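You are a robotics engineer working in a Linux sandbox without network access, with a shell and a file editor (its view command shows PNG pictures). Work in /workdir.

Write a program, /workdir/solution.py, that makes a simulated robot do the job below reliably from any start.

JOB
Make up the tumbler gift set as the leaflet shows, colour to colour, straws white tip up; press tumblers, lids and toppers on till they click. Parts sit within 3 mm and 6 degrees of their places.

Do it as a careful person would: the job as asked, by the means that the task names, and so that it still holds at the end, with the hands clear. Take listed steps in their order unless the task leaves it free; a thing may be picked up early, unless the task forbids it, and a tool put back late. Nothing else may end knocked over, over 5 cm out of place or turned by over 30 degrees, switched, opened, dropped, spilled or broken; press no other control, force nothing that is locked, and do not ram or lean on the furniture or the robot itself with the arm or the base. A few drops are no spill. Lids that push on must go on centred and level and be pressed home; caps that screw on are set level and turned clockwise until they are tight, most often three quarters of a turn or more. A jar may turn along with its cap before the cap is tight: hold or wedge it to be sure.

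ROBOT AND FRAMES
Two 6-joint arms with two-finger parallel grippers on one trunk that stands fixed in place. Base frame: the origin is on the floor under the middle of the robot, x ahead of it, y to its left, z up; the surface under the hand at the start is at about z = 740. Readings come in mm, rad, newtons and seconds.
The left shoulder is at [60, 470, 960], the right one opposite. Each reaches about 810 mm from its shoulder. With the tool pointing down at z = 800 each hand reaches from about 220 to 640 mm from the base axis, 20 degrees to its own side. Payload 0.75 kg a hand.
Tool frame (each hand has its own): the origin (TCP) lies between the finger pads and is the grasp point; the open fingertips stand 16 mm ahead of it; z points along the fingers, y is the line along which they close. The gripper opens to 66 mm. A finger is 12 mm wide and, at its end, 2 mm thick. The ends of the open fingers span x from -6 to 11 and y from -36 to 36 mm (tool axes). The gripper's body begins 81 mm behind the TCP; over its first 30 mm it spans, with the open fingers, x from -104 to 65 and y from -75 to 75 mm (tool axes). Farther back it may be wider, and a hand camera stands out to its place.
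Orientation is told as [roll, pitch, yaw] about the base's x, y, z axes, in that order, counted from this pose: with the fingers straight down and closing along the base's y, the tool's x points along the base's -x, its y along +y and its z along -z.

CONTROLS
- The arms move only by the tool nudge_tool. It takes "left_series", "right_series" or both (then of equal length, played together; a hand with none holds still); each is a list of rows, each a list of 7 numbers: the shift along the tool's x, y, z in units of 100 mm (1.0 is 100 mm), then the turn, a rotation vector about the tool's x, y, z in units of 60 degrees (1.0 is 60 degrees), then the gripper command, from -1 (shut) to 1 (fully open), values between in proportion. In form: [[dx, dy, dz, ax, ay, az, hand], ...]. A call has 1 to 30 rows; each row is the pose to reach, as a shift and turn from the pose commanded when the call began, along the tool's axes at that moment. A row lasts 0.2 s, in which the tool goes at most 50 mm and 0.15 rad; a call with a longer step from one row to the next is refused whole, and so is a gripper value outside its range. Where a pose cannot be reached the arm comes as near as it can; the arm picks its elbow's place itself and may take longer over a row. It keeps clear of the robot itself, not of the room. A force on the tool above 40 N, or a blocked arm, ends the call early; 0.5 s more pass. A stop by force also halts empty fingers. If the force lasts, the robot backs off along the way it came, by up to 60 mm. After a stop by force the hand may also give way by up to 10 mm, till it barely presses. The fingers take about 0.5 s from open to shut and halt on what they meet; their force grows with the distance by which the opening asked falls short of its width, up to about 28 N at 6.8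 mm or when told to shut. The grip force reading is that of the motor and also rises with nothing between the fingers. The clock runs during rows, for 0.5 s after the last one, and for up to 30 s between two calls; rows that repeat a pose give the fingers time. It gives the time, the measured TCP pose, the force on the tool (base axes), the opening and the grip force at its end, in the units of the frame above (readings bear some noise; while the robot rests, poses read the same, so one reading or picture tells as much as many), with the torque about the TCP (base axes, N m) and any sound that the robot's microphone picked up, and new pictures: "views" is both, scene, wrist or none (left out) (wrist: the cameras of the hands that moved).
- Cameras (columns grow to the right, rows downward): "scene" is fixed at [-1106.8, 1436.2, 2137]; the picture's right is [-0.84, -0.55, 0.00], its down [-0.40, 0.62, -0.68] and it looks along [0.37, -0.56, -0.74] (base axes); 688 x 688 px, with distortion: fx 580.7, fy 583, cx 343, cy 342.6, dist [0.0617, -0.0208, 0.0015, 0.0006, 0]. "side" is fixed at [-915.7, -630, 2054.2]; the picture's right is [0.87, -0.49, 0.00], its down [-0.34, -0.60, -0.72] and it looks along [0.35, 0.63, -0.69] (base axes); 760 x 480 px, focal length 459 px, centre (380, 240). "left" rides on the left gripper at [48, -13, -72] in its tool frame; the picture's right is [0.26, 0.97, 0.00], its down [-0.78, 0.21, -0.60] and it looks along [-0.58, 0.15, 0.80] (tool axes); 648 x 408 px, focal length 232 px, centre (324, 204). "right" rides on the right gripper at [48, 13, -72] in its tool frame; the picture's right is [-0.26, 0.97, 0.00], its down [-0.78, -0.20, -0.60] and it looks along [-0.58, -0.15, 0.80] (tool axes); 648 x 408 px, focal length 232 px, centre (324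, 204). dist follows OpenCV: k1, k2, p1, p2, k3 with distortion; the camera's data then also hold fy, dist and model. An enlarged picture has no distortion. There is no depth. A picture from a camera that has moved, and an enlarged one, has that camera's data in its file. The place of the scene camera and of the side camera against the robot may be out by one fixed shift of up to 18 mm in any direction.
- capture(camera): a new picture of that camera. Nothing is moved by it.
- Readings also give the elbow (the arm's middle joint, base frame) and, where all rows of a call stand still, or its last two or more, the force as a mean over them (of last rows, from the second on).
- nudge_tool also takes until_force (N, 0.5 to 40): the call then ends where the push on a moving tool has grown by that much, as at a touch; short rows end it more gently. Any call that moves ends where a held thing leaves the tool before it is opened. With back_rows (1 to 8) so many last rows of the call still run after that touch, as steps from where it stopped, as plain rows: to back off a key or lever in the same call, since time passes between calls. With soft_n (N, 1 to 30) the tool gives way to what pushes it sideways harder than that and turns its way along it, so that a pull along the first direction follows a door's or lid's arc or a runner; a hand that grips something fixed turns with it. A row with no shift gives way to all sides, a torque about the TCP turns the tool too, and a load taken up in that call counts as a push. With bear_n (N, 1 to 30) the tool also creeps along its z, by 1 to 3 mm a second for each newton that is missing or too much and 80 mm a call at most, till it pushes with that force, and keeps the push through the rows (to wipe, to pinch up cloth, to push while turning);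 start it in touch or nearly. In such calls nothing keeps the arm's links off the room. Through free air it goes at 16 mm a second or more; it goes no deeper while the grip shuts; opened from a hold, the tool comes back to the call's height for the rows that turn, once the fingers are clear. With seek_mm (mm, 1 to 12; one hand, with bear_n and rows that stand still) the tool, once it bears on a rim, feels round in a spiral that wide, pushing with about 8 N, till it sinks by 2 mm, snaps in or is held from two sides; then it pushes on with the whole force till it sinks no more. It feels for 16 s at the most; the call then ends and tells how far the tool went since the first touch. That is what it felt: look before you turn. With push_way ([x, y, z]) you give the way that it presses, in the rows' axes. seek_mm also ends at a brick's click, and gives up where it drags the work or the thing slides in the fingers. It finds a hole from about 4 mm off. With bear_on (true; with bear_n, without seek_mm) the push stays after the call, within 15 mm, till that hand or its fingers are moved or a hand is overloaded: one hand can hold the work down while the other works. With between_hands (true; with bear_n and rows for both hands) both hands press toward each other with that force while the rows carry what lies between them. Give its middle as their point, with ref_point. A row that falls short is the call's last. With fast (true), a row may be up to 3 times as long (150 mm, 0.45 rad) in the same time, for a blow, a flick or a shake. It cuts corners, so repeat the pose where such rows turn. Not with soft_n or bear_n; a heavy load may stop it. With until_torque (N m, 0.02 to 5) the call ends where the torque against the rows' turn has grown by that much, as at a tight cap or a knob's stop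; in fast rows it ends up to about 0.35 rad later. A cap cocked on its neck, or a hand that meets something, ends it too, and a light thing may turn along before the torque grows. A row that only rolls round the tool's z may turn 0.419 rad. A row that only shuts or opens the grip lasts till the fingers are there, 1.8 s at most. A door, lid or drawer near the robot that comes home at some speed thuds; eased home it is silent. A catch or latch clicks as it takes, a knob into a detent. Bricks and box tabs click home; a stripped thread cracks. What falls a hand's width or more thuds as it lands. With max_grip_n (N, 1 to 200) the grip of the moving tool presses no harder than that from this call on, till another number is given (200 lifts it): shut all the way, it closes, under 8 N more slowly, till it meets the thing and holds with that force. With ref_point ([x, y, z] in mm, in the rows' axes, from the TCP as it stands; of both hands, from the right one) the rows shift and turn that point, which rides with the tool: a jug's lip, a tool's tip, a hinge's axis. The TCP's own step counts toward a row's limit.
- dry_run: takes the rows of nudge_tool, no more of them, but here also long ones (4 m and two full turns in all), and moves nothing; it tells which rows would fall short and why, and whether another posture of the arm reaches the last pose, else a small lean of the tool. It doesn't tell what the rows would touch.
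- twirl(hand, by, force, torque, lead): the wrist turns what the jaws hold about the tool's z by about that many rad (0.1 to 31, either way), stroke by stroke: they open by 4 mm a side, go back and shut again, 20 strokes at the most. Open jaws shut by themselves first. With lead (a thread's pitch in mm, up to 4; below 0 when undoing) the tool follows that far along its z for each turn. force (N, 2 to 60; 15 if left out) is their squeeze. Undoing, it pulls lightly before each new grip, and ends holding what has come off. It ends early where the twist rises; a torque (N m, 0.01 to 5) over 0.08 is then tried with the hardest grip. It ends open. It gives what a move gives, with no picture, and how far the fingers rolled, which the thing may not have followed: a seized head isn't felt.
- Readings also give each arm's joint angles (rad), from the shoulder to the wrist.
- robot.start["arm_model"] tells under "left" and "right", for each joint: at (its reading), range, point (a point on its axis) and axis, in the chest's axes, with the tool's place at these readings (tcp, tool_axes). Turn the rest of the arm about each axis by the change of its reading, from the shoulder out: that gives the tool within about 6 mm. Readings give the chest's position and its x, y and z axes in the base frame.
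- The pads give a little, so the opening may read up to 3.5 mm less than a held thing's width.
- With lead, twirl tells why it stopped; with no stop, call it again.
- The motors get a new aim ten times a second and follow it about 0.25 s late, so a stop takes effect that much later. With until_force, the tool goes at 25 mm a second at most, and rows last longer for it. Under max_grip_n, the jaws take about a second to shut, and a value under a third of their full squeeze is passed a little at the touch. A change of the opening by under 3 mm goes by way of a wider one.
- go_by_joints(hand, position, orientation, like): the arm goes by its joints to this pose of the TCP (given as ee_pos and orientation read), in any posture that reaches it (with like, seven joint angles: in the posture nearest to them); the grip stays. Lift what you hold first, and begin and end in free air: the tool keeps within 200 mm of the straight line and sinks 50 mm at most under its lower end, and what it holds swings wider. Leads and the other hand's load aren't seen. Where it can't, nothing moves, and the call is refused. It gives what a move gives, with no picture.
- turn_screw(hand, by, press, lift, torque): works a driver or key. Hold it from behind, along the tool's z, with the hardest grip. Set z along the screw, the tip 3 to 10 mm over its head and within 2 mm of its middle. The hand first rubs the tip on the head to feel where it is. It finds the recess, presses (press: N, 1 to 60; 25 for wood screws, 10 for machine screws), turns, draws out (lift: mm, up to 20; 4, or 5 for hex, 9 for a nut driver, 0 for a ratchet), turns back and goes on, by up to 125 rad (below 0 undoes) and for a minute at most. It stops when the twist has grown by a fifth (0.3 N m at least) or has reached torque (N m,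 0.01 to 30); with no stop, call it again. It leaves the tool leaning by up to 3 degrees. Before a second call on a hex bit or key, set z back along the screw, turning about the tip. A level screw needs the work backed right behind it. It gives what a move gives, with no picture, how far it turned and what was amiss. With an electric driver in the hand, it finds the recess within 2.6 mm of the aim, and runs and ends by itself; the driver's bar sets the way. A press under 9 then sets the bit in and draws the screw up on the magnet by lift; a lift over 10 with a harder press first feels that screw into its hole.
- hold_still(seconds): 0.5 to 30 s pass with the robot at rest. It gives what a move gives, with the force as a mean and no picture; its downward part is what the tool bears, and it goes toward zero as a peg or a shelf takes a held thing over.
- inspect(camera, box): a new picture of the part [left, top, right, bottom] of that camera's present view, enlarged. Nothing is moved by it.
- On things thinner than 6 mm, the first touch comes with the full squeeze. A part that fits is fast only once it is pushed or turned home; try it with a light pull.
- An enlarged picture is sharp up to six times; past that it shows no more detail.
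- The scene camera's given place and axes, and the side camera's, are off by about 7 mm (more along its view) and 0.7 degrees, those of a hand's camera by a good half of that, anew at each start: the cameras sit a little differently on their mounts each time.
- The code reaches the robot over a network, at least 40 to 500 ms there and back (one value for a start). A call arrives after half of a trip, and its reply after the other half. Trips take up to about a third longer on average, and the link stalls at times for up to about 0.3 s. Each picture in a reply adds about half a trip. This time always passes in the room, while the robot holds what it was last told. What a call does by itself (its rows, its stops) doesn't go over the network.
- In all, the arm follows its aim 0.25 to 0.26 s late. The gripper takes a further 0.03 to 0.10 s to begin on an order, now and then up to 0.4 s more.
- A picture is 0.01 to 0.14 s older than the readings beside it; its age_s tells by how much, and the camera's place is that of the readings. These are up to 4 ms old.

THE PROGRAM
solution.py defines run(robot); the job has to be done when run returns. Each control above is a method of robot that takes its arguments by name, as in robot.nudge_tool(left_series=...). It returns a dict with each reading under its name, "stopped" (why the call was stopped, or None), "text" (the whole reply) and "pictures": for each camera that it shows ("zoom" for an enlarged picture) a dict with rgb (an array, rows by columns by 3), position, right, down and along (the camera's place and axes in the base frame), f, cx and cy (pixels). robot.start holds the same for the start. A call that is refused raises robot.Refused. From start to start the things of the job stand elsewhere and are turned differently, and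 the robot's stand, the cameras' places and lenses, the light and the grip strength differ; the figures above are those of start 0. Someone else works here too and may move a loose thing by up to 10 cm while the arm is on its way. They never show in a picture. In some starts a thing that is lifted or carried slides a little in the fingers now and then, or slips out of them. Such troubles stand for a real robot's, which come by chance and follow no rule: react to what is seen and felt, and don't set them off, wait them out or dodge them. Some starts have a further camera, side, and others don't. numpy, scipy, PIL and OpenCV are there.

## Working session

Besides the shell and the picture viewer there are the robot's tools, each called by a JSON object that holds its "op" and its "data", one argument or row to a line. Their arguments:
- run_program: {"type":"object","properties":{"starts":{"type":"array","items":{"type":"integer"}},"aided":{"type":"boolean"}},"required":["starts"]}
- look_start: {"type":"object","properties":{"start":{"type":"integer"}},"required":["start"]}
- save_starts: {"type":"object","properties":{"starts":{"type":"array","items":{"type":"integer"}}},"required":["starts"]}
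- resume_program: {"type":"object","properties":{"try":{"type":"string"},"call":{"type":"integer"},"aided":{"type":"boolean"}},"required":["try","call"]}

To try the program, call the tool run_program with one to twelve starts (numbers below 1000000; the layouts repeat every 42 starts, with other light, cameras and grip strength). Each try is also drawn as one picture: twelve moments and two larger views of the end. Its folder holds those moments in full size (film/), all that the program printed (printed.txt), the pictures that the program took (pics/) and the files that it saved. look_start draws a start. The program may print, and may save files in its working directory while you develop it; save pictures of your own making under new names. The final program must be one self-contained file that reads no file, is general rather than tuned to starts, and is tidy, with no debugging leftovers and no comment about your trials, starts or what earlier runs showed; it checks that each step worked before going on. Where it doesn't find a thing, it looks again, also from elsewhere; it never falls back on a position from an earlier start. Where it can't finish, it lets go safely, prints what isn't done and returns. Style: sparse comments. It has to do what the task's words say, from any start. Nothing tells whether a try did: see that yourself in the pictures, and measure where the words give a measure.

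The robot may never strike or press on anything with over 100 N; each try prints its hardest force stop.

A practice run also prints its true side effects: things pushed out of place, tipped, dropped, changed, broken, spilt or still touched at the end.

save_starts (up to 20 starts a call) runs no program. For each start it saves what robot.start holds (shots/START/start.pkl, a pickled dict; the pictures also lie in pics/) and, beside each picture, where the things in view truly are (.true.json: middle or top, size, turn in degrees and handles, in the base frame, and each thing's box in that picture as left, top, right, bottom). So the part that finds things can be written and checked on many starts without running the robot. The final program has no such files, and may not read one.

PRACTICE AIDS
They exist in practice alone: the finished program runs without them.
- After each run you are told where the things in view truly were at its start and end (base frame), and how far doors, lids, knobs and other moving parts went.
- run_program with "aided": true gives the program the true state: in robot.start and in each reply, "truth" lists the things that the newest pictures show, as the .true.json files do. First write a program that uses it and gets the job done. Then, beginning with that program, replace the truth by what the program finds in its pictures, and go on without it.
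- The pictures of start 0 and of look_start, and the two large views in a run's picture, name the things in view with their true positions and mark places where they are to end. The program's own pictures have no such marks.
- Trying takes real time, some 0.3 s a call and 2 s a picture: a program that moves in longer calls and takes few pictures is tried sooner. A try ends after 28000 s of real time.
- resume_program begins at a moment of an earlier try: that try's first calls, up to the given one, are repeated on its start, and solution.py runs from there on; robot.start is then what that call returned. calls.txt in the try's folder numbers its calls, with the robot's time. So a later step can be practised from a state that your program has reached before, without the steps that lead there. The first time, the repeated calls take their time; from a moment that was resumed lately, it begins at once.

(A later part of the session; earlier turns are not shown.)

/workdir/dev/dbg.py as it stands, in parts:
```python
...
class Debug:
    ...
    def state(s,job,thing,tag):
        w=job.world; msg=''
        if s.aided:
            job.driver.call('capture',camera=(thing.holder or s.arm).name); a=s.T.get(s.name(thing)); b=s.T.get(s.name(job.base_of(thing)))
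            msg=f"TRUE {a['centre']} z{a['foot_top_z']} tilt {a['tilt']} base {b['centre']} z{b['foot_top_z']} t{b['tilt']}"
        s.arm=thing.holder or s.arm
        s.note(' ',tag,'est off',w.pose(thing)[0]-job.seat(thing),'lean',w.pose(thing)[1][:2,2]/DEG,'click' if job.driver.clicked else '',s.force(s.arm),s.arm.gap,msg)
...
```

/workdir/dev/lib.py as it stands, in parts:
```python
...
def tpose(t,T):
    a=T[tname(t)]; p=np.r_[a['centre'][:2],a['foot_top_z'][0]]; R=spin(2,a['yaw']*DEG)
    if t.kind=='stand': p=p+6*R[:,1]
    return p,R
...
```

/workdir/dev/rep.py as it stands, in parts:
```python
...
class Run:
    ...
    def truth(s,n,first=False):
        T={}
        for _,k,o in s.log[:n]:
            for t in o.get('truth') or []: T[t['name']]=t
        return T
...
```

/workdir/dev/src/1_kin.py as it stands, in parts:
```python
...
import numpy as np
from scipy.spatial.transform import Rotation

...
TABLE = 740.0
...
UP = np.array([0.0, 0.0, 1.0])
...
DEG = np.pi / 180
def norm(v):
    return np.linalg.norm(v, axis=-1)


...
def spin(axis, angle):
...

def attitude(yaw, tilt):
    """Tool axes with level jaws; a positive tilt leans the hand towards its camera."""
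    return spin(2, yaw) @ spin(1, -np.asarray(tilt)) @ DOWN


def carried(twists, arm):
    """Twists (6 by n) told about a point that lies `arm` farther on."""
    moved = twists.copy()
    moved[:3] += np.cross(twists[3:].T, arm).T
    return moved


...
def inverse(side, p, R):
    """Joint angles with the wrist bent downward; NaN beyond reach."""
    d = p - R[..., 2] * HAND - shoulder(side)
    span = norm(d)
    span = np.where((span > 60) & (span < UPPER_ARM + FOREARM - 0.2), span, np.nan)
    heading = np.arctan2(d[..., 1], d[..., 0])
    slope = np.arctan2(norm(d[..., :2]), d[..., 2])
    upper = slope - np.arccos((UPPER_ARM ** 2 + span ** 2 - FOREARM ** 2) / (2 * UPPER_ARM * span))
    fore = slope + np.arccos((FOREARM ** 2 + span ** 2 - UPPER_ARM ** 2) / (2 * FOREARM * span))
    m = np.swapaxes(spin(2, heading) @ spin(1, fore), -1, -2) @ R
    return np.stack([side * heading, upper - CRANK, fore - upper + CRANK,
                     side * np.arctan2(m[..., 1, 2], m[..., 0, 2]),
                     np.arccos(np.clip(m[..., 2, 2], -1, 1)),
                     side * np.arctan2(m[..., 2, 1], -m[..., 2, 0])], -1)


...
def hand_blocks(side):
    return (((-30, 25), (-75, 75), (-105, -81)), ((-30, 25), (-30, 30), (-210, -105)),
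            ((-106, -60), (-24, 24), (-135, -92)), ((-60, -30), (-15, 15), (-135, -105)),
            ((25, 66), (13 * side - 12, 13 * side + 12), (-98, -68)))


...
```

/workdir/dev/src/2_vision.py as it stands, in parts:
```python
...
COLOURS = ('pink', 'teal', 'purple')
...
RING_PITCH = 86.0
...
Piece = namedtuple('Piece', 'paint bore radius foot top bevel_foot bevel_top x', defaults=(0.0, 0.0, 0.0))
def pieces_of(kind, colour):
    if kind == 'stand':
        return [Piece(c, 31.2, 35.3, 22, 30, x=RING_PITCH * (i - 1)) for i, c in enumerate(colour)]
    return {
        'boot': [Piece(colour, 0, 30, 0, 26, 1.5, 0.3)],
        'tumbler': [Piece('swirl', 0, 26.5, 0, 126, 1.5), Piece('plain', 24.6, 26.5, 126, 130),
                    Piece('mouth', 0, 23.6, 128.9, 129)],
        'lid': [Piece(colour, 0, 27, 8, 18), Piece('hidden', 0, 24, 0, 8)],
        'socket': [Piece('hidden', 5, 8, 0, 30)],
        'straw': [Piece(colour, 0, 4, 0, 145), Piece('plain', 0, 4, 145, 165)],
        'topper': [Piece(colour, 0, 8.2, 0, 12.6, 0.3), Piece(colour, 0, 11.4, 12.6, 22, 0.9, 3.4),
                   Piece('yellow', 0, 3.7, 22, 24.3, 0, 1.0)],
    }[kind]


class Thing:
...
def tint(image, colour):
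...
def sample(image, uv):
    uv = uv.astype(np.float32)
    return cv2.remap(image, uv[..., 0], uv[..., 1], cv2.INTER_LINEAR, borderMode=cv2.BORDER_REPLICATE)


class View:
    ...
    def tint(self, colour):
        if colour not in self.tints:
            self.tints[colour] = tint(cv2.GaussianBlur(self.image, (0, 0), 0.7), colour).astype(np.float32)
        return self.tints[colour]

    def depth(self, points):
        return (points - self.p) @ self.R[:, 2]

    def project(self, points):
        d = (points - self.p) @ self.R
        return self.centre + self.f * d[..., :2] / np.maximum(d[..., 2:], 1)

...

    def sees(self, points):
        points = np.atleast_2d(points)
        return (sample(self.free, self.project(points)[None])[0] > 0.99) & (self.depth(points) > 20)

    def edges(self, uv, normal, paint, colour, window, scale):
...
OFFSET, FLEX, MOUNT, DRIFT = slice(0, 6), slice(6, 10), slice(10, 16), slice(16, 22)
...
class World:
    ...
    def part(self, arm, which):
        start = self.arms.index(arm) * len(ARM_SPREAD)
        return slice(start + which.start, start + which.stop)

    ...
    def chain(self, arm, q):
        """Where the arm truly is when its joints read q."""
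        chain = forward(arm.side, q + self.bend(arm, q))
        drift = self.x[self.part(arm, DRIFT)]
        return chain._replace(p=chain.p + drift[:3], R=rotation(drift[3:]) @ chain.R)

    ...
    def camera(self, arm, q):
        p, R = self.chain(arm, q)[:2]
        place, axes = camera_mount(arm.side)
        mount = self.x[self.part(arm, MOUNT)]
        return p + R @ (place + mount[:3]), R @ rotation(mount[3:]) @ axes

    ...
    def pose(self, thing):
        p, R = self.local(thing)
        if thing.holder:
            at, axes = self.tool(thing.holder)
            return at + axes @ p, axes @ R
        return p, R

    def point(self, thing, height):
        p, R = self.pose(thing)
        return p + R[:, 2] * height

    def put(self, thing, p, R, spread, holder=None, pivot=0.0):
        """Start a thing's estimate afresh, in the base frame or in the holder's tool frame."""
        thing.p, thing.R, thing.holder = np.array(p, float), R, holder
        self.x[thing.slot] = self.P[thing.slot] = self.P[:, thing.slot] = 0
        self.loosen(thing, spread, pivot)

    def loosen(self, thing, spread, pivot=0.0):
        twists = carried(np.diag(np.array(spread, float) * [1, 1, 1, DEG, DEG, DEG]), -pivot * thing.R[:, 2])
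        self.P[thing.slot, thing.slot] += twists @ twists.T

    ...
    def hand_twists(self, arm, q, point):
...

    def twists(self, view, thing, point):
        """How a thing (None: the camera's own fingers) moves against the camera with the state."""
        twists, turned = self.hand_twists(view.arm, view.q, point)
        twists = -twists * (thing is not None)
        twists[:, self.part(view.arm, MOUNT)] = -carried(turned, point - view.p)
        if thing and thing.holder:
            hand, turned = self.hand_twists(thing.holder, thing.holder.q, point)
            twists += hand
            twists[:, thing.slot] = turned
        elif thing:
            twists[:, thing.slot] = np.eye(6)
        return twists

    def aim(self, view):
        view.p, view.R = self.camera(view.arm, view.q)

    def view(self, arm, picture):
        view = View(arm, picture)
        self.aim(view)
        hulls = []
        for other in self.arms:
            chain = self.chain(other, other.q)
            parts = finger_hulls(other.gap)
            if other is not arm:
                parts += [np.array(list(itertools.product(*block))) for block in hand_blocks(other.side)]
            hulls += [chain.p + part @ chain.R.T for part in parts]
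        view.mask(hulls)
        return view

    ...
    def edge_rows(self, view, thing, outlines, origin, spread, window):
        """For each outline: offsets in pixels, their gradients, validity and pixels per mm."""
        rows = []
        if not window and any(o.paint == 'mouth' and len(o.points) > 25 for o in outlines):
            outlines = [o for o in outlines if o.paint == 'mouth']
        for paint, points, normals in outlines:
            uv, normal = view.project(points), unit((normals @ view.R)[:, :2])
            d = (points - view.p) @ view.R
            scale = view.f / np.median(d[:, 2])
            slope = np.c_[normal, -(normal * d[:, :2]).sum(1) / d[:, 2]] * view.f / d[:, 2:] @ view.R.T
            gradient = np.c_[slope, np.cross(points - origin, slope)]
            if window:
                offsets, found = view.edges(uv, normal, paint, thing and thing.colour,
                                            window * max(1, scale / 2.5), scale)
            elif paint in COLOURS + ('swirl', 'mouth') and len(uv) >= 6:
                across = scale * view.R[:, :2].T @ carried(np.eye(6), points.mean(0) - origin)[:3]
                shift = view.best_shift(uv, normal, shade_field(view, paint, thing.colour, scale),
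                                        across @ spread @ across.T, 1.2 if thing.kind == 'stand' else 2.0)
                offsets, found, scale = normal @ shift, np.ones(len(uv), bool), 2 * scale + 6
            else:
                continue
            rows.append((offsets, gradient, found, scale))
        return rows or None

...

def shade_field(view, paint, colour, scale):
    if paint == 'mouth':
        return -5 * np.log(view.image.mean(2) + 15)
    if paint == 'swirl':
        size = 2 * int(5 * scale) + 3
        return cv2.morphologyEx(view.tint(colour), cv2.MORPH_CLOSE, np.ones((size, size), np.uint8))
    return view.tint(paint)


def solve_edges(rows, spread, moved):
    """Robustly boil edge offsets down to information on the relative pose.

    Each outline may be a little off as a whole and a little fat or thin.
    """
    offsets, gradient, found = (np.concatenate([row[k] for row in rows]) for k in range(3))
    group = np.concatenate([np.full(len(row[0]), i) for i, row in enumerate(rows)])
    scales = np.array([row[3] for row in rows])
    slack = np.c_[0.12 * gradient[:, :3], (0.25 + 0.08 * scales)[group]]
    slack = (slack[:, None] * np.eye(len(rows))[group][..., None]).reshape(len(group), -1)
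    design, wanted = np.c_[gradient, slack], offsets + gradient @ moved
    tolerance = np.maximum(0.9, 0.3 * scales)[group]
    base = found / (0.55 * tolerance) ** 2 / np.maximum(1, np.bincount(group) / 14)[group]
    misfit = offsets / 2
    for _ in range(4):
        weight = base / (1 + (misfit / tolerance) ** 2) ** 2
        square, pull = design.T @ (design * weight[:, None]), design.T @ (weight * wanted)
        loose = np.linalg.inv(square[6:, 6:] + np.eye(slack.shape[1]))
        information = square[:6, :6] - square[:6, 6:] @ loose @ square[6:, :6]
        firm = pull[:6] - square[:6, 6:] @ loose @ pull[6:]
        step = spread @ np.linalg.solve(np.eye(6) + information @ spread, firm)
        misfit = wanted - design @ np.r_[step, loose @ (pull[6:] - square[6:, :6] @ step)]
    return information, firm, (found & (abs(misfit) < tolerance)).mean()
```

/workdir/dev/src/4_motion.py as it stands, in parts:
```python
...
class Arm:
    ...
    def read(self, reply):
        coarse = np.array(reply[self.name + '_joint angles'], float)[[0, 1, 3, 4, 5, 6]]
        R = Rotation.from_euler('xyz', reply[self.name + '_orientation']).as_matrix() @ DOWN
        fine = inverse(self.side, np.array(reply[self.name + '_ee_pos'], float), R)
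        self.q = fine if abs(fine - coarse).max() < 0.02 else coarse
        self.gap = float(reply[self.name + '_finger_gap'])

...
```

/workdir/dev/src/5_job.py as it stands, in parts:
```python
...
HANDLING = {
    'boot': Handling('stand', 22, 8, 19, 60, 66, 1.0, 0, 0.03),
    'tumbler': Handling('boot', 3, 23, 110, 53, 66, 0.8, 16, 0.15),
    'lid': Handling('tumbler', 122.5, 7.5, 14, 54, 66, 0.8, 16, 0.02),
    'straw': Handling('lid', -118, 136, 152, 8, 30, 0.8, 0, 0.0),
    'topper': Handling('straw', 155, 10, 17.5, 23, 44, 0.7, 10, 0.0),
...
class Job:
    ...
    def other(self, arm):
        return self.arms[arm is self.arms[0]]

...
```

```bash
cd /workdir; python3 - <<'E'
p='dev/src/2_vision.py'; s=open(p).read()
s=s.replace("Piece('swirl', 0, 26.5, 0, 126, 1.5), Piece('plain', 24.6, 26.5, 126, 130)","Piece('swirl', 0, 26.75, 0, 126.7, 1.5), Piece('plain', 24.6, 26.6, 126.7, 130)")
s=s.replace("Piece(colour, 0, 27, 8, 18), Piece('hidden', 0, 24, 0, 8)","Piece(colour, 0, 27, 8.4, 18), Piece('hidden', 0, 23.3, 0, 8.4)")
s=s.replace("0, 30, 0, 26, 1.5, 0.3)","0, 30, 0, 26, 1.5, 0.9)")
s=s.replace('''    def loosen(self, thing, spread, pivot=0.0):''','''    def tie(self, thing, base, p, spread):
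        """Stand a thing upright at p, with an estimate that follows that of its base."""
        self.put(thing, p, np.eye(3), spread)
        follow = carried(np.eye(6), p - self.pose(base)[0])
        self.P[thing.slot] += follow @ self.P[base.slot]
        self.P[:, thing.slot] += self.P[:, base.slot] @ follow.T

    def forget(self, thing):
        thing.p, thing.holder, thing.seated = None, None, False

    def loosen(self, thing, spread, pivot=0.0):''')
s=s.replace('''    def twists(self, view, thing, point):
        """How a thing (None: the camera's own fingers) moves against the camera with the state."""
        twists, turned = self.hand_twists(view.arm, view.q, point)
        twists = -twists * (thing is not None)
        twists[:, self.part(view.arm, MOUNT)] = -carried(turned, point - view.p)
        if thing and thing.holder:
            hand, turned = self.hand_twists(thing.holder, thing.holder.q, point)
            twists += hand
            twists[:, thing.slot] = turned
        elif thing:
            twists[:, thing.slot] = np.eye(6)
        return twists
''','''    def thing_twists(self, thing, point):
        twists, turned = np.zeros((6, len(self.x))), np.eye(6)
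        if thing.holder:
            twists, turned = self.hand_twists(thing.holder, thing.holder.q, point)
        twists[:, thing.slot] = carried(turned, point - self.pose(thing)[0])
        return twists

    def twists(self, view, thing, point):
        """How a thing (None: the camera's own fingers) moves against the camera with the state."""
        twists, turned = self.hand_twists(view.arm, view.q, point)
        twists = self.thing_twists(thing, point) - twists if thing else 0 * twists
        twists[:, self.part(view.arm, MOUNT)] = -carried(turned, point - view.p)
        return twists

    def doubt(self, thing, base, point):
        """Size and heading of the greatest level uncertainty between two things at a point."""
        twists = (self.thing_twists(thing, point) - self.thing_twists(base, point))[:2]
        sizes, ways = np.linalg.eigh(twists @ self.P @ twists.T)
        return np.sqrt(sizes[1]), np.arctan2(ways[1, 1], ways[0, 1])
''')
s=s.replace('''            if other is not arm:
                parts += [np.array(list(itertools.product(*block))) for block in hand_blocks(other.side)]
            hulls += [chain.p + part @ chain.R.T for part in parts]
''','''            if other is not arm:
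                parts += [np.array(list(itertools.product(*block))) for block in hand_blocks(other.side)]
                parts = [part + 4 * np.sign(part - part.mean(0)) for part in parts]
            hulls += [chain.p + part @ chain.R.T for part in parts]
''')
s=s.replace('''    def depth(self, points):''','''    def field(self, paint, colour, scale):
        """A picture that is high where the paint shows."""
        if paint == 'mouth':
            return -5 * np.log(self.image.mean(2) + 15)
        if paint == 'swirl':
            size = 2 * int(5 * scale) + 3
            return cv2.morphologyEx(self.tint(colour), cv2.MORPH_CLOSE, np.ones((size, size), np.uint8))
        return self.tint(paint)

    def depth(self, points):''')
a=s.index("def shade_field"); b=s.index("def solve_edges"); s=s[:a]+s[b:]
s=s.replace("shade_field(view, paint, thing.colour, scale)","view.field(paint, thing.colour, scale)")
s=s.replace('''    def sees(self, points):
        points = np.atleast_2d(points)
        return (sample(self.free, self.project(points)[None])[0] > 0.99) & (self.depth(points) > 20)
''','''    def read(self, picture, points):
        """The picture's values at points in space; zero outside it."""
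        uv = np.rint(np.clip(self.project(points), 0, np.array(picture.shape[1::-1]) - 1)).astype(int)
        return picture[uv[..., 1], uv[..., 0]] * self.free[uv[..., 1], uv[..., 0]] * (self.depth(points) > 20)

    def sees(self, points):
        return self.read(self.free, points) > 0
''')
open(p,'w').write(s)
p='dev/src/1_kin.py'; s=open(p).read()
s=s.replace("from scipy.spatial.transform","from scipy import ndimage\nfrom scipy.spatial import cKDTree\nfrom scipy.spatial.transform")
s=s.replace('''def attitude(''','''def bearing(v):
    return np.arctan2(v[..., 1], v[..., 0])


def wrapped(angle, period=2 * np.pi):
    return (angle + period / 2) % period - period / 2


def attitude(''')
s=s.replace("heading = np.arctan2(d[..., 1], d[..., 0])","heading = bearing(d)")
open(p,'w').write(s)
E
cat > dev/src/3_find.py <<'E'


# ---------------------------------------------------------------- finding things

CELL = 3.0
GROUND = np.stack(np.meshgrid(np.arange(252, 828, CELL), np.arange(-660, 780, CELL), TABLE + 2, indexing='ij'), -1)[:, :, 0]


def arcs(radius, heights, start, stop, count):
    angles = np.linspace(start, stop, count) * DEG
    return [(radius * np.cos(a), radius * np.sin(a), z) for a in angles for z in heights]


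def drum(radius, foot, top):
    return (arcs(radius, [foot + 3], -60, 60, 5) + arcs(radius - 3, [top], 90, 270, 5) + [(radius / 2, 0, top)],
            arcs(radius + 3.5, [foot - 1], -80, 80, 5) + arcs(radius + 3.5, [top], 100, 260, 5))


# Points that show a standing part's colour and points that do not; x is towards the camera.
PROBES = {
    'ring': (arcs(33.5, [27], 0, 330, 12), arcs(19, [21], 0, 300, 6) + arcs(43, [21], -90, 90, 5)),
    'boot': drum(30, 0, 26),
    'lid': drum(27, 8, 18),
    'topper': drum(10, 3, 20),
    'tumbler': (arcs(26.5, [15, 45, 75, 110], -50, 50, 3),
                arcs(33, [0], -50, 50, 3) + arcs(33, [30, 70, 110], -90, 90, 2) + arcs(18, [130], -60, 60, 3)),
    'straw': (arcs(1, range(40, 141, 20), 0, 0, 1), arcs(9, range(40, 141, 25), -90, 90, 2) + [(0, 0, 160), (7, 0, 10)]),
}


def evidence(view, kind, colour):
    """For each spot of the table: how well the part would fit the picture there, and how well it is seen."""
    inside, outside = (np.array(points, float) for points in PROBES[kind])
    field = view.field('swirl' if kind == 'tumbler' else colour, colour, 0.7)
    around = 1 - field
    if kind == 'ring':
        field, around = cv2.dilate(field, np.ones((3, 3))), view.tint('wood')
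    middle = GROUND + UP * inside[:, 2].mean()
    weight = view.sees(middle) * np.minimum(300 / norm(middle - view.p), 1) ** 2
    likely = (view.read(view.tint('wood') if kind == 'ring' else cv2.dilate(field, np.ones((9, 9))), middle) > 0.3)
    spots = GROUND[likely][:, None]
    turned = np.swapaxes(spin(2, bearing(view.p - spots[:, 0])), 1, 2)
    shares = []
    for picture, points in ((field, inside), (around, outside)):
        points = spots + points @ turned
        seen = view.sees(points).sum(1)
        shares.append(view.read(picture, points).sum(1) / np.maximum(seen, 0.7 * points.shape[1]))
        weight[likely] *= seen / points.shape[1]
    score = np.zeros(weight.shape, np.float32)
    score[likely] = np.maximum(shares[0] + shares[1] - 1, 0)
    return score, weight


def votes(views, kind, colour):
    total, weights = 0, 0.25
    for view in views:
        score, weight = evidence(view, kind, colour)
        weight = cv2.blur(weight, (3, 3))
        total += weight * (0.8 * cv2.dilate(score, np.ones((3, 3))) + 0.2 * cv2.blur(score, (3, 3)))
        weights += weight
    return total / weights


def peaks(field, count):
    found, field = [], field.copy()
    for _ in range(count):
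        at = np.unravel_index(field.argmax(), field.shape)
        found.append((field[at], GROUND[at]))
        field[norm(GROUND - GROUND[at]) < 30] = 0
    return found


def find_stand(view):
    """Score, colours in order, middle and yaw of the best row of three rings in a picture."""
    rings = {colour: peaks(cv2.blur(evidence(view, 'ring', colour)[0], (3, 3)), 2) for colour in COLOURS}
    best = 0.0, None, None, None
    for k in range(3):
        colours = COLOURS[k:] + COLOURS[:k]
        for (a, first), (b, middle), (c, last) in itertools.product(*(rings[colour] for colour in colours)):
            askew = norm((first + last) / 2 - middle) / 20 + abs(norm(last - first) - 2 * RING_PITCH) / 70
            score = (a * b * c) ** (1 / 3) * (1 - askew ** 2)
            if score > best[0]:
                best = score, colours, (first + middle + last) / 3, bearing(last - first)
    return best


class Terrain:
    """Whatever else is on the table, as heights over a grid."""

    STEP = 2 * CELL
    SPOTS = GROUND[::2, ::2]
    LEVELS = TABLE + 2 + STEP * np.arange(75)

    def __init__(self, heights, bare):
        self.heights, self.bare = heights, bare
        solid = self.LEVELS <= heights[..., None]
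        self.distances = self.STEP * (ndimage.distance_transform_edt(~solid) - ndimage.distance_transform_edt(solid))

    def clearance(self, points):
        cells = np.moveaxis(points - self.SPOTS[0, 0], -1, 0) / self.STEP
        beside = np.maximum(-cells[0], 0) * self.STEP
        return ndimage.map_coordinates(self.distances, cells, order=1, mode='nearest') + beside - self.STEP / 2

    @classmethod
    def unseen(cls):
        return cls(np.where(cls.SPOTS[..., 0] > 620, TABLE + 320, TABLE + 190), np.zeros(cls.SPOTS.shape[:2], bool))
E
cat > dev/d1.py <<'E'
from rep import *
r=Run(sys.argv[1]); ns=[n for n in r.looks if n<int(sys.argv[2])]
wf=r.at(max(ns))[0]; T=truth(int(r.dir.split('start')[1])); views=[]
for n in ns:
    w,v,ts=r.at(n); t0=time.time(); print(n,find_stand(v),time.time()-t0); v.arm=wf.arms[w.arms.index(v.arm)]; wf.aim(v); views.append(v)
t0=time.time()
for kind in HANDLING:
    for c in COLOURS:
        p=tpose(Thing(kind,c,0),T)[0]; print(kind,c,[(round(float(s),2),(at-p)[:2].round().tolist()) for s,at in peaks(votes(views,kind,c),3)])
print(time.time()-t0)
E
cd dev; python3 d1.py 007 29 | sed 's/np.float[0-9]*//g'
```

```text
5 ((0.8733594062681637), ('pink', 'teal', 'purple'), array([485.,  -9., 742.]), (-1.5535566556003668)) 0.2533378601074219
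7 ((0.9002093800666685), ('pink', 'teal', 'purple'), array([480.,  -2., 742.]), (-1.5707963267948966)) 0.34027981758117676
9 (0.0, None, None, None) 0.24184226989746094
11 (0.0, None, None, None) 0.2567002773284912
13 (0.0, None, None, None) 0.32564878463745117
15 ((0.8132945554104565), ('pink', 'teal', 'purple'), array([479.,   0., 742.]), (-1.5535566556003668)) 0.279080867767334
18 ((0.8553703139644141), ('pink', 'teal', 'purple'), array([489.,  19., 742.]), (-1.6046816566990143)) 0.2892012596130371
20 ((0.8778519323095679), ('pink', 'teal', 'purple'), array([480.,  -2., 742.]), (-1.5707963267948966)) 0.2763535976409912
22 (0.0, None, None, None) 0.259258508682251
24 (0.0, None, None, None) 0.23000860214233398
26 (0.0, None, None, None) 0.22544646263122559
28 ((0.9117074215168856), ('pink', 'teal', 'purple'), array([480.,   0., 742.]), (-1.5707963267948966)) 0.32320380210876465
boot pink [(0.52, [-2.0, 0.0]), (0.37, [130.0, -432.0]), (0.2, [16.0, 24.0])]
boot teal [(0.78, [2.0, 2.0]), (0.39, [-4.0, -490.0]), (0.18, [-172.0, -28.0])]
boot purple [(0.78, [0.0, 0.0]), (0.31, [-15.0, -678.0]), (0.22, [-141.0, -138.0])]
tumbler pink [(0.51, [84.0, 17.0]), (0.36, [198.0, -421.0]), (0.29, [426.0, 197.0])]
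tumbler teal [(0.63, [175.0, 29.0]), (0.5, [166.0, -457.0]), (0.26, [1.0, -1.0])]
tumbler purple [(0.62, [127.0, 142.0]), (0.54, [103.0, -536.0]), (0.41, [-17.0, -5.0])]
lid pink [(0.82, [-1.0, 1.0]), (0.48, [-118.0, 436.0]), (0.17, [-100.0, 460.0])]
lid teal [(0.76, [0.0, -1.0]), (0.38, [15.0, 491.0]), (0.21, [-171.0, 458.0])]
lid purple [(0.66, [1.0, -2.0]), (0.39, [19.0, 667.0]), (0.26, [-119.0, 529.0])]
straw pink [(0.84, [0.0, -2.0]), (0.42, [-30.0, 745.0]), (0.35, [219.0, 292.0])]
straw teal [(0.83, [-2.0, -2.0]), (0.4, [118.0, 259.0]), (0.31, [-173.0, 598.0])]
straw purple [(0.76, [-2.0, -5.0]), (0.38, [313.0, 247.0]), (0.35, [-2.0, 394.0])]
topper pink [(0.61, [0.0, 0.0]), (0.34, [270.0, 81.0]), (0.33, [243.0, 63.0])]
topper teal [(0.58, [-4.0, -1.0]), (0.36, [188.0, -7.0]), (0.35, [188.0, -40.0])]
topper purple [(0.55, [1.0, 0.0]), (0.34, [85.0, 504.0]), (0.3, [61.0, -162.0])]
7.093862056732178
```

```bash
cd /workdir; ls; ls dev dev/src; wc -l dev/src/*; cat dev/src/1_kin.py
```

```text
dev
lay.py
pics
runs
shots
solution.py
start0
dev:
004_start3.poses
004_start8.poses
ba0.py
base.py
build.sh
cal.py
d1.py
dbg.py
e2.py
e3.py
e4.py
fake.py
fing0.py
fing1.py
lib.py
m1.py
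mont.py
ov0.py
rep.py
s1.py
s2.py
s3.py
s4.py
src
t1.py
t2.py
t3.py
t4.py
t5.py
t6.py
t7.py
v1.py
vis0.py

dev/src:
1_kin.py
2_vision.py
3_find.py
4_motion.py
5_job.py
  186 dev/src/1_kin.py
  501 dev/src/2_vision.py
  106 dev/src/3_find.py
  164 dev/src/4_motion.py
  375 dev/src/5_job.py
 1332 total
"""Make up the tumbler gift set: boots, tumblers, lids, straws and toppers, colour to colour.

One Kalman filter holds the arms' calibration and the pose of every part. It is fed by fitting
the parts' outlines to the pictures of the hand cameras, and every grasp and fit is steered by it.
"""
import itertools
from collections import namedtuple

import cv2
import numpy as np
from scipy import ndimage
from scipy.spatial import cKDTree
from scipy.spatial.transform import Rotation

# ---------------------------------------------------------------- geometry (mm, rad, N)

TABLE = 740.0
TRAY_FLOOR = 744.0
UP = np.array([0.0, 0.0, 1.0])
DOWN = np.diag([-1.0, 1.0, -1.0])
DEG = np.pi / 180


def norm(v):
    return np.linalg.norm(v, axis=-1)


def unit(v):
    return v / np.maximum(norm(v), 1e-9)[..., None]


def ramp(x, low, high):
    return np.clip((x - low) / (high - low), 0, 1)


def rotation(vector):
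    return Rotation.from_rotvec(vector).as_matrix()


def rotvec(matrix):
    return Rotation.from_matrix(matrix).as_rotvec()


def spin(axis, angle):
    angle = np.asarray(angle, float)
    i, j = (axis + 1) % 3, (axis + 2) % 3
    m = np.zeros(angle.shape + (3, 3))
    m[..., axis, axis] = 1
    m[..., i, i] = m[..., j, j] = np.cos(angle)
    m[..., j, i] = np.sin(angle)
    m[..., i, j] = -np.sin(angle)
    return m


def swing(a, b):
    """The least rotation that takes direction a to direction b."""
    axis = np.cross(a, b)
    return rotation(unit(axis) * np.arctan2(norm(axis), a @ b))


def bearing(v):
    return np.arctan2(v[..., 1], v[..., 0])


def wrapped(angle, period=2 * np.pi):
    return (angle + period / 2) % period - period / 2


def attitude(yaw, tilt):
    """Tool axes with level jaws; a positive tilt leans the hand towards its camera."""
    return spin(2, yaw) @ spin(1, -np.asarray(tilt)) @ DOWN


def carried(twists, arm):
    """Twists (6 by n) told about a point that lies `arm` farther on."""
    moved = twists.copy()
    moved[:3] += np.cross(twists[3:].T, arm).T
    return moved


# ---------------------------------------------------------------- the arms

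UPPER_ARM, FOREARM, HAND = np.hypot(300, 59.55), 300.0, 199.8
CRANK = np.arctan2(59.55, 300)
LOWEST = np.array([-3.0, -1.75, 0.1, -2.95, 0.24, -2.95])
HIGHEST = np.array([3.0, 1.2, 3.05, 2.95, 2.12, 2.95])
GRIP = np.array([3.5, 0.0, 12.0])

Chain = namedtuple('Chain', 'p R elbow wrist axes')


def shoulder(side):
    return np.array([60.0, -470.0 * side, 960.0])


def forward(side, q):
    waist = spin(2, side * q[..., 0])
    elbow = shoulder(side) + (waist @ spin(1, q[..., 1] + CRANK))[..., 2] * UPPER_ARM
    forearm = waist @ spin(1, q[..., 1] + q[..., 2])
    wrist = elbow + forearm[..., 2] * FOREARM
    rolled = forearm @ spin(2, side * q[..., 3])
    R = rolled @ spin(1, q[..., 4]) @ spin(2, side * q[..., 5])
    axes = np.stack([side * waist[..., 2], waist[..., 1], waist[..., 1],
                     side * forearm[..., 2], rolled[..., 1], side * R[..., 2]], -2)
    return Chain(wrist + R[..., 2] * HAND, R, elbow, wrist, axes)


def inverse(side, p, R):
    """Joint angles with the wrist bent downward; NaN beyond reach."""
    d = p - R[..., 2] * HAND - shoulder(side)
    span = norm(d)
    span = np.where((span > 60) & (span < UPPER_ARM + FOREARM - 0.2), span, np.nan)
    heading = bearing(d)
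    slope = np.arctan2(norm(d[..., :2]), d[..., 2])
    upper = slope - np.arccos((UPPER_ARM ** 2 + span ** 2 - FOREARM ** 2) / (2 * UPPER_ARM * span))
    fore = slope + np.arccos((FOREARM ** 2 + span ** 2 - UPPER_ARM ** 2) / (2 * FOREARM * span))
    m = np.swapaxes(spin(2, heading) @ spin(1, fore), -1, -2) @ R
    return np.stack([side * heading, upper - CRANK, fore - upper + CRANK,
                     side * np.arctan2(m[..., 1, 2], m[..., 0, 2]),
                     np.arccos(np.clip(m[..., 2, 2], -1, 1)),
                     side * np.arctan2(m[..., 2, 1], -m[..., 2, 0])], -1)


def within_limits(q):
    return ((q >= LOWEST) & (q <= HIGHEST)).all(-1)


def levers(side, chain, point):
    """How a point of the hand moves with each joint (... by 6 by 3)."""
    base = np.broadcast_to(shoulder(side), chain.p.shape)
    pivots = np.stack([base, base, chain.elbow] + [chain.wrist] * 3, -2)
    return np.cross(chain.axes, point[..., None, :] - pivots)


def gravity(side, q, payload=0.0):
    """Torque of the arm's weight about each joint, in N m."""
    chain = forward(side, q)
    hand = chain.wrist + chain.R @ np.array([-15.0, 0.0, 90.0])
    masses = ((0.8, (shoulder(side) + 2 * chain.elbow) / 3, 2),
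              (0.74, 0.4 * chain.elbow + 0.6 * chain.wrist, 3), (0.7, hand, 6), (payload, chain.p, 6))
    return sum(-0.00981 * kg * levers(side, chain, centre)[..., 2] * (np.arange(6) < joints)
               for kg, centre, joints in masses)


def camera_mount(side):
    along = unit(np.array([-0.5768, -0.1528 * side, 0.8025]))
    right = np.array([-0.256 * side, 0.9667, 0.0])
    right = unit(right - along * (right @ along))
    return np.array([48.0, 12.7 * side, -72.0]), np.stack([right, np.cross(along, right), along], 1)


# Cross-sections of a finger (x from, x to, y from, y to, z) and the hand's blocks, in tool axes.
FINGER = np.array([[-2, 8, 0, 2.5, 16], [-12.5, 15, 2.5, 15, -14], [-23, 32, 5, 24, -42],
                   [-27, 29, 4, 25, -55], [-23, 18, 3, 26, -81]])
FINGER_EDGES = (((-1.81, 0, 16), (-12.31, 2.88, -14), (-1, -1, 0)),
                ((-1.81, 0, 16), (7.9, 0, 15.9), (0, -1, 1)),
                ((7.87, 2.36, 16), (12.06, 10.61, -4), (1, 1, 1)))


def hand_blocks(side):
    return (((-30, 25), (-75, 75), (-105, -81)), ((-30, 25), (-30, 30), (-210, -105)),
            ((-106, -60), (-24, 24), (-135, -92)), ((-60, -30), (-15, 15), (-135, -105)),
            ((25, 66), (13 * side - 12, 13 * side + 12), (-98, -68)))


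def finger_hulls(gap):
    rings = [[[(x, k * (gap / 2 + y), s[4]) for x in s[:2] for y in s[2:4]] for s in FINGER] for k in (1, -1)]
    return [np.array(a + b) for finger in rings for a, b in zip(finger, finger[1:])]


def finger_points(gap):
    heights = np.r_[np.arange(16, -15, -5), np.arange(-24, -82, -9)]
    sections = np.stack([np.interp(-heights, -FINGER[:, 4], column) for column in FINGER.T], 1)
    return np.array([(x, k * (gap / 2 + y), s[4]) for s in sections for k in (1, -1)
                     for x, y in ((s[0], s[2]), (s[1], s[2]), (s[0], s[3]), (s[1], s[3]),
                                  (s[:2].mean(), s[3]))])


def block_points(side):
    points = []
    for block in hand_blocks(side):
        ticks = [np.linspace(a, b, int((b - a) / 20) + 2) for a, b in block]
        points += [p for p in itertools.product(*ticks) if any(c in ends for c, ends in zip(p, block))]
    return np.array(points)
```

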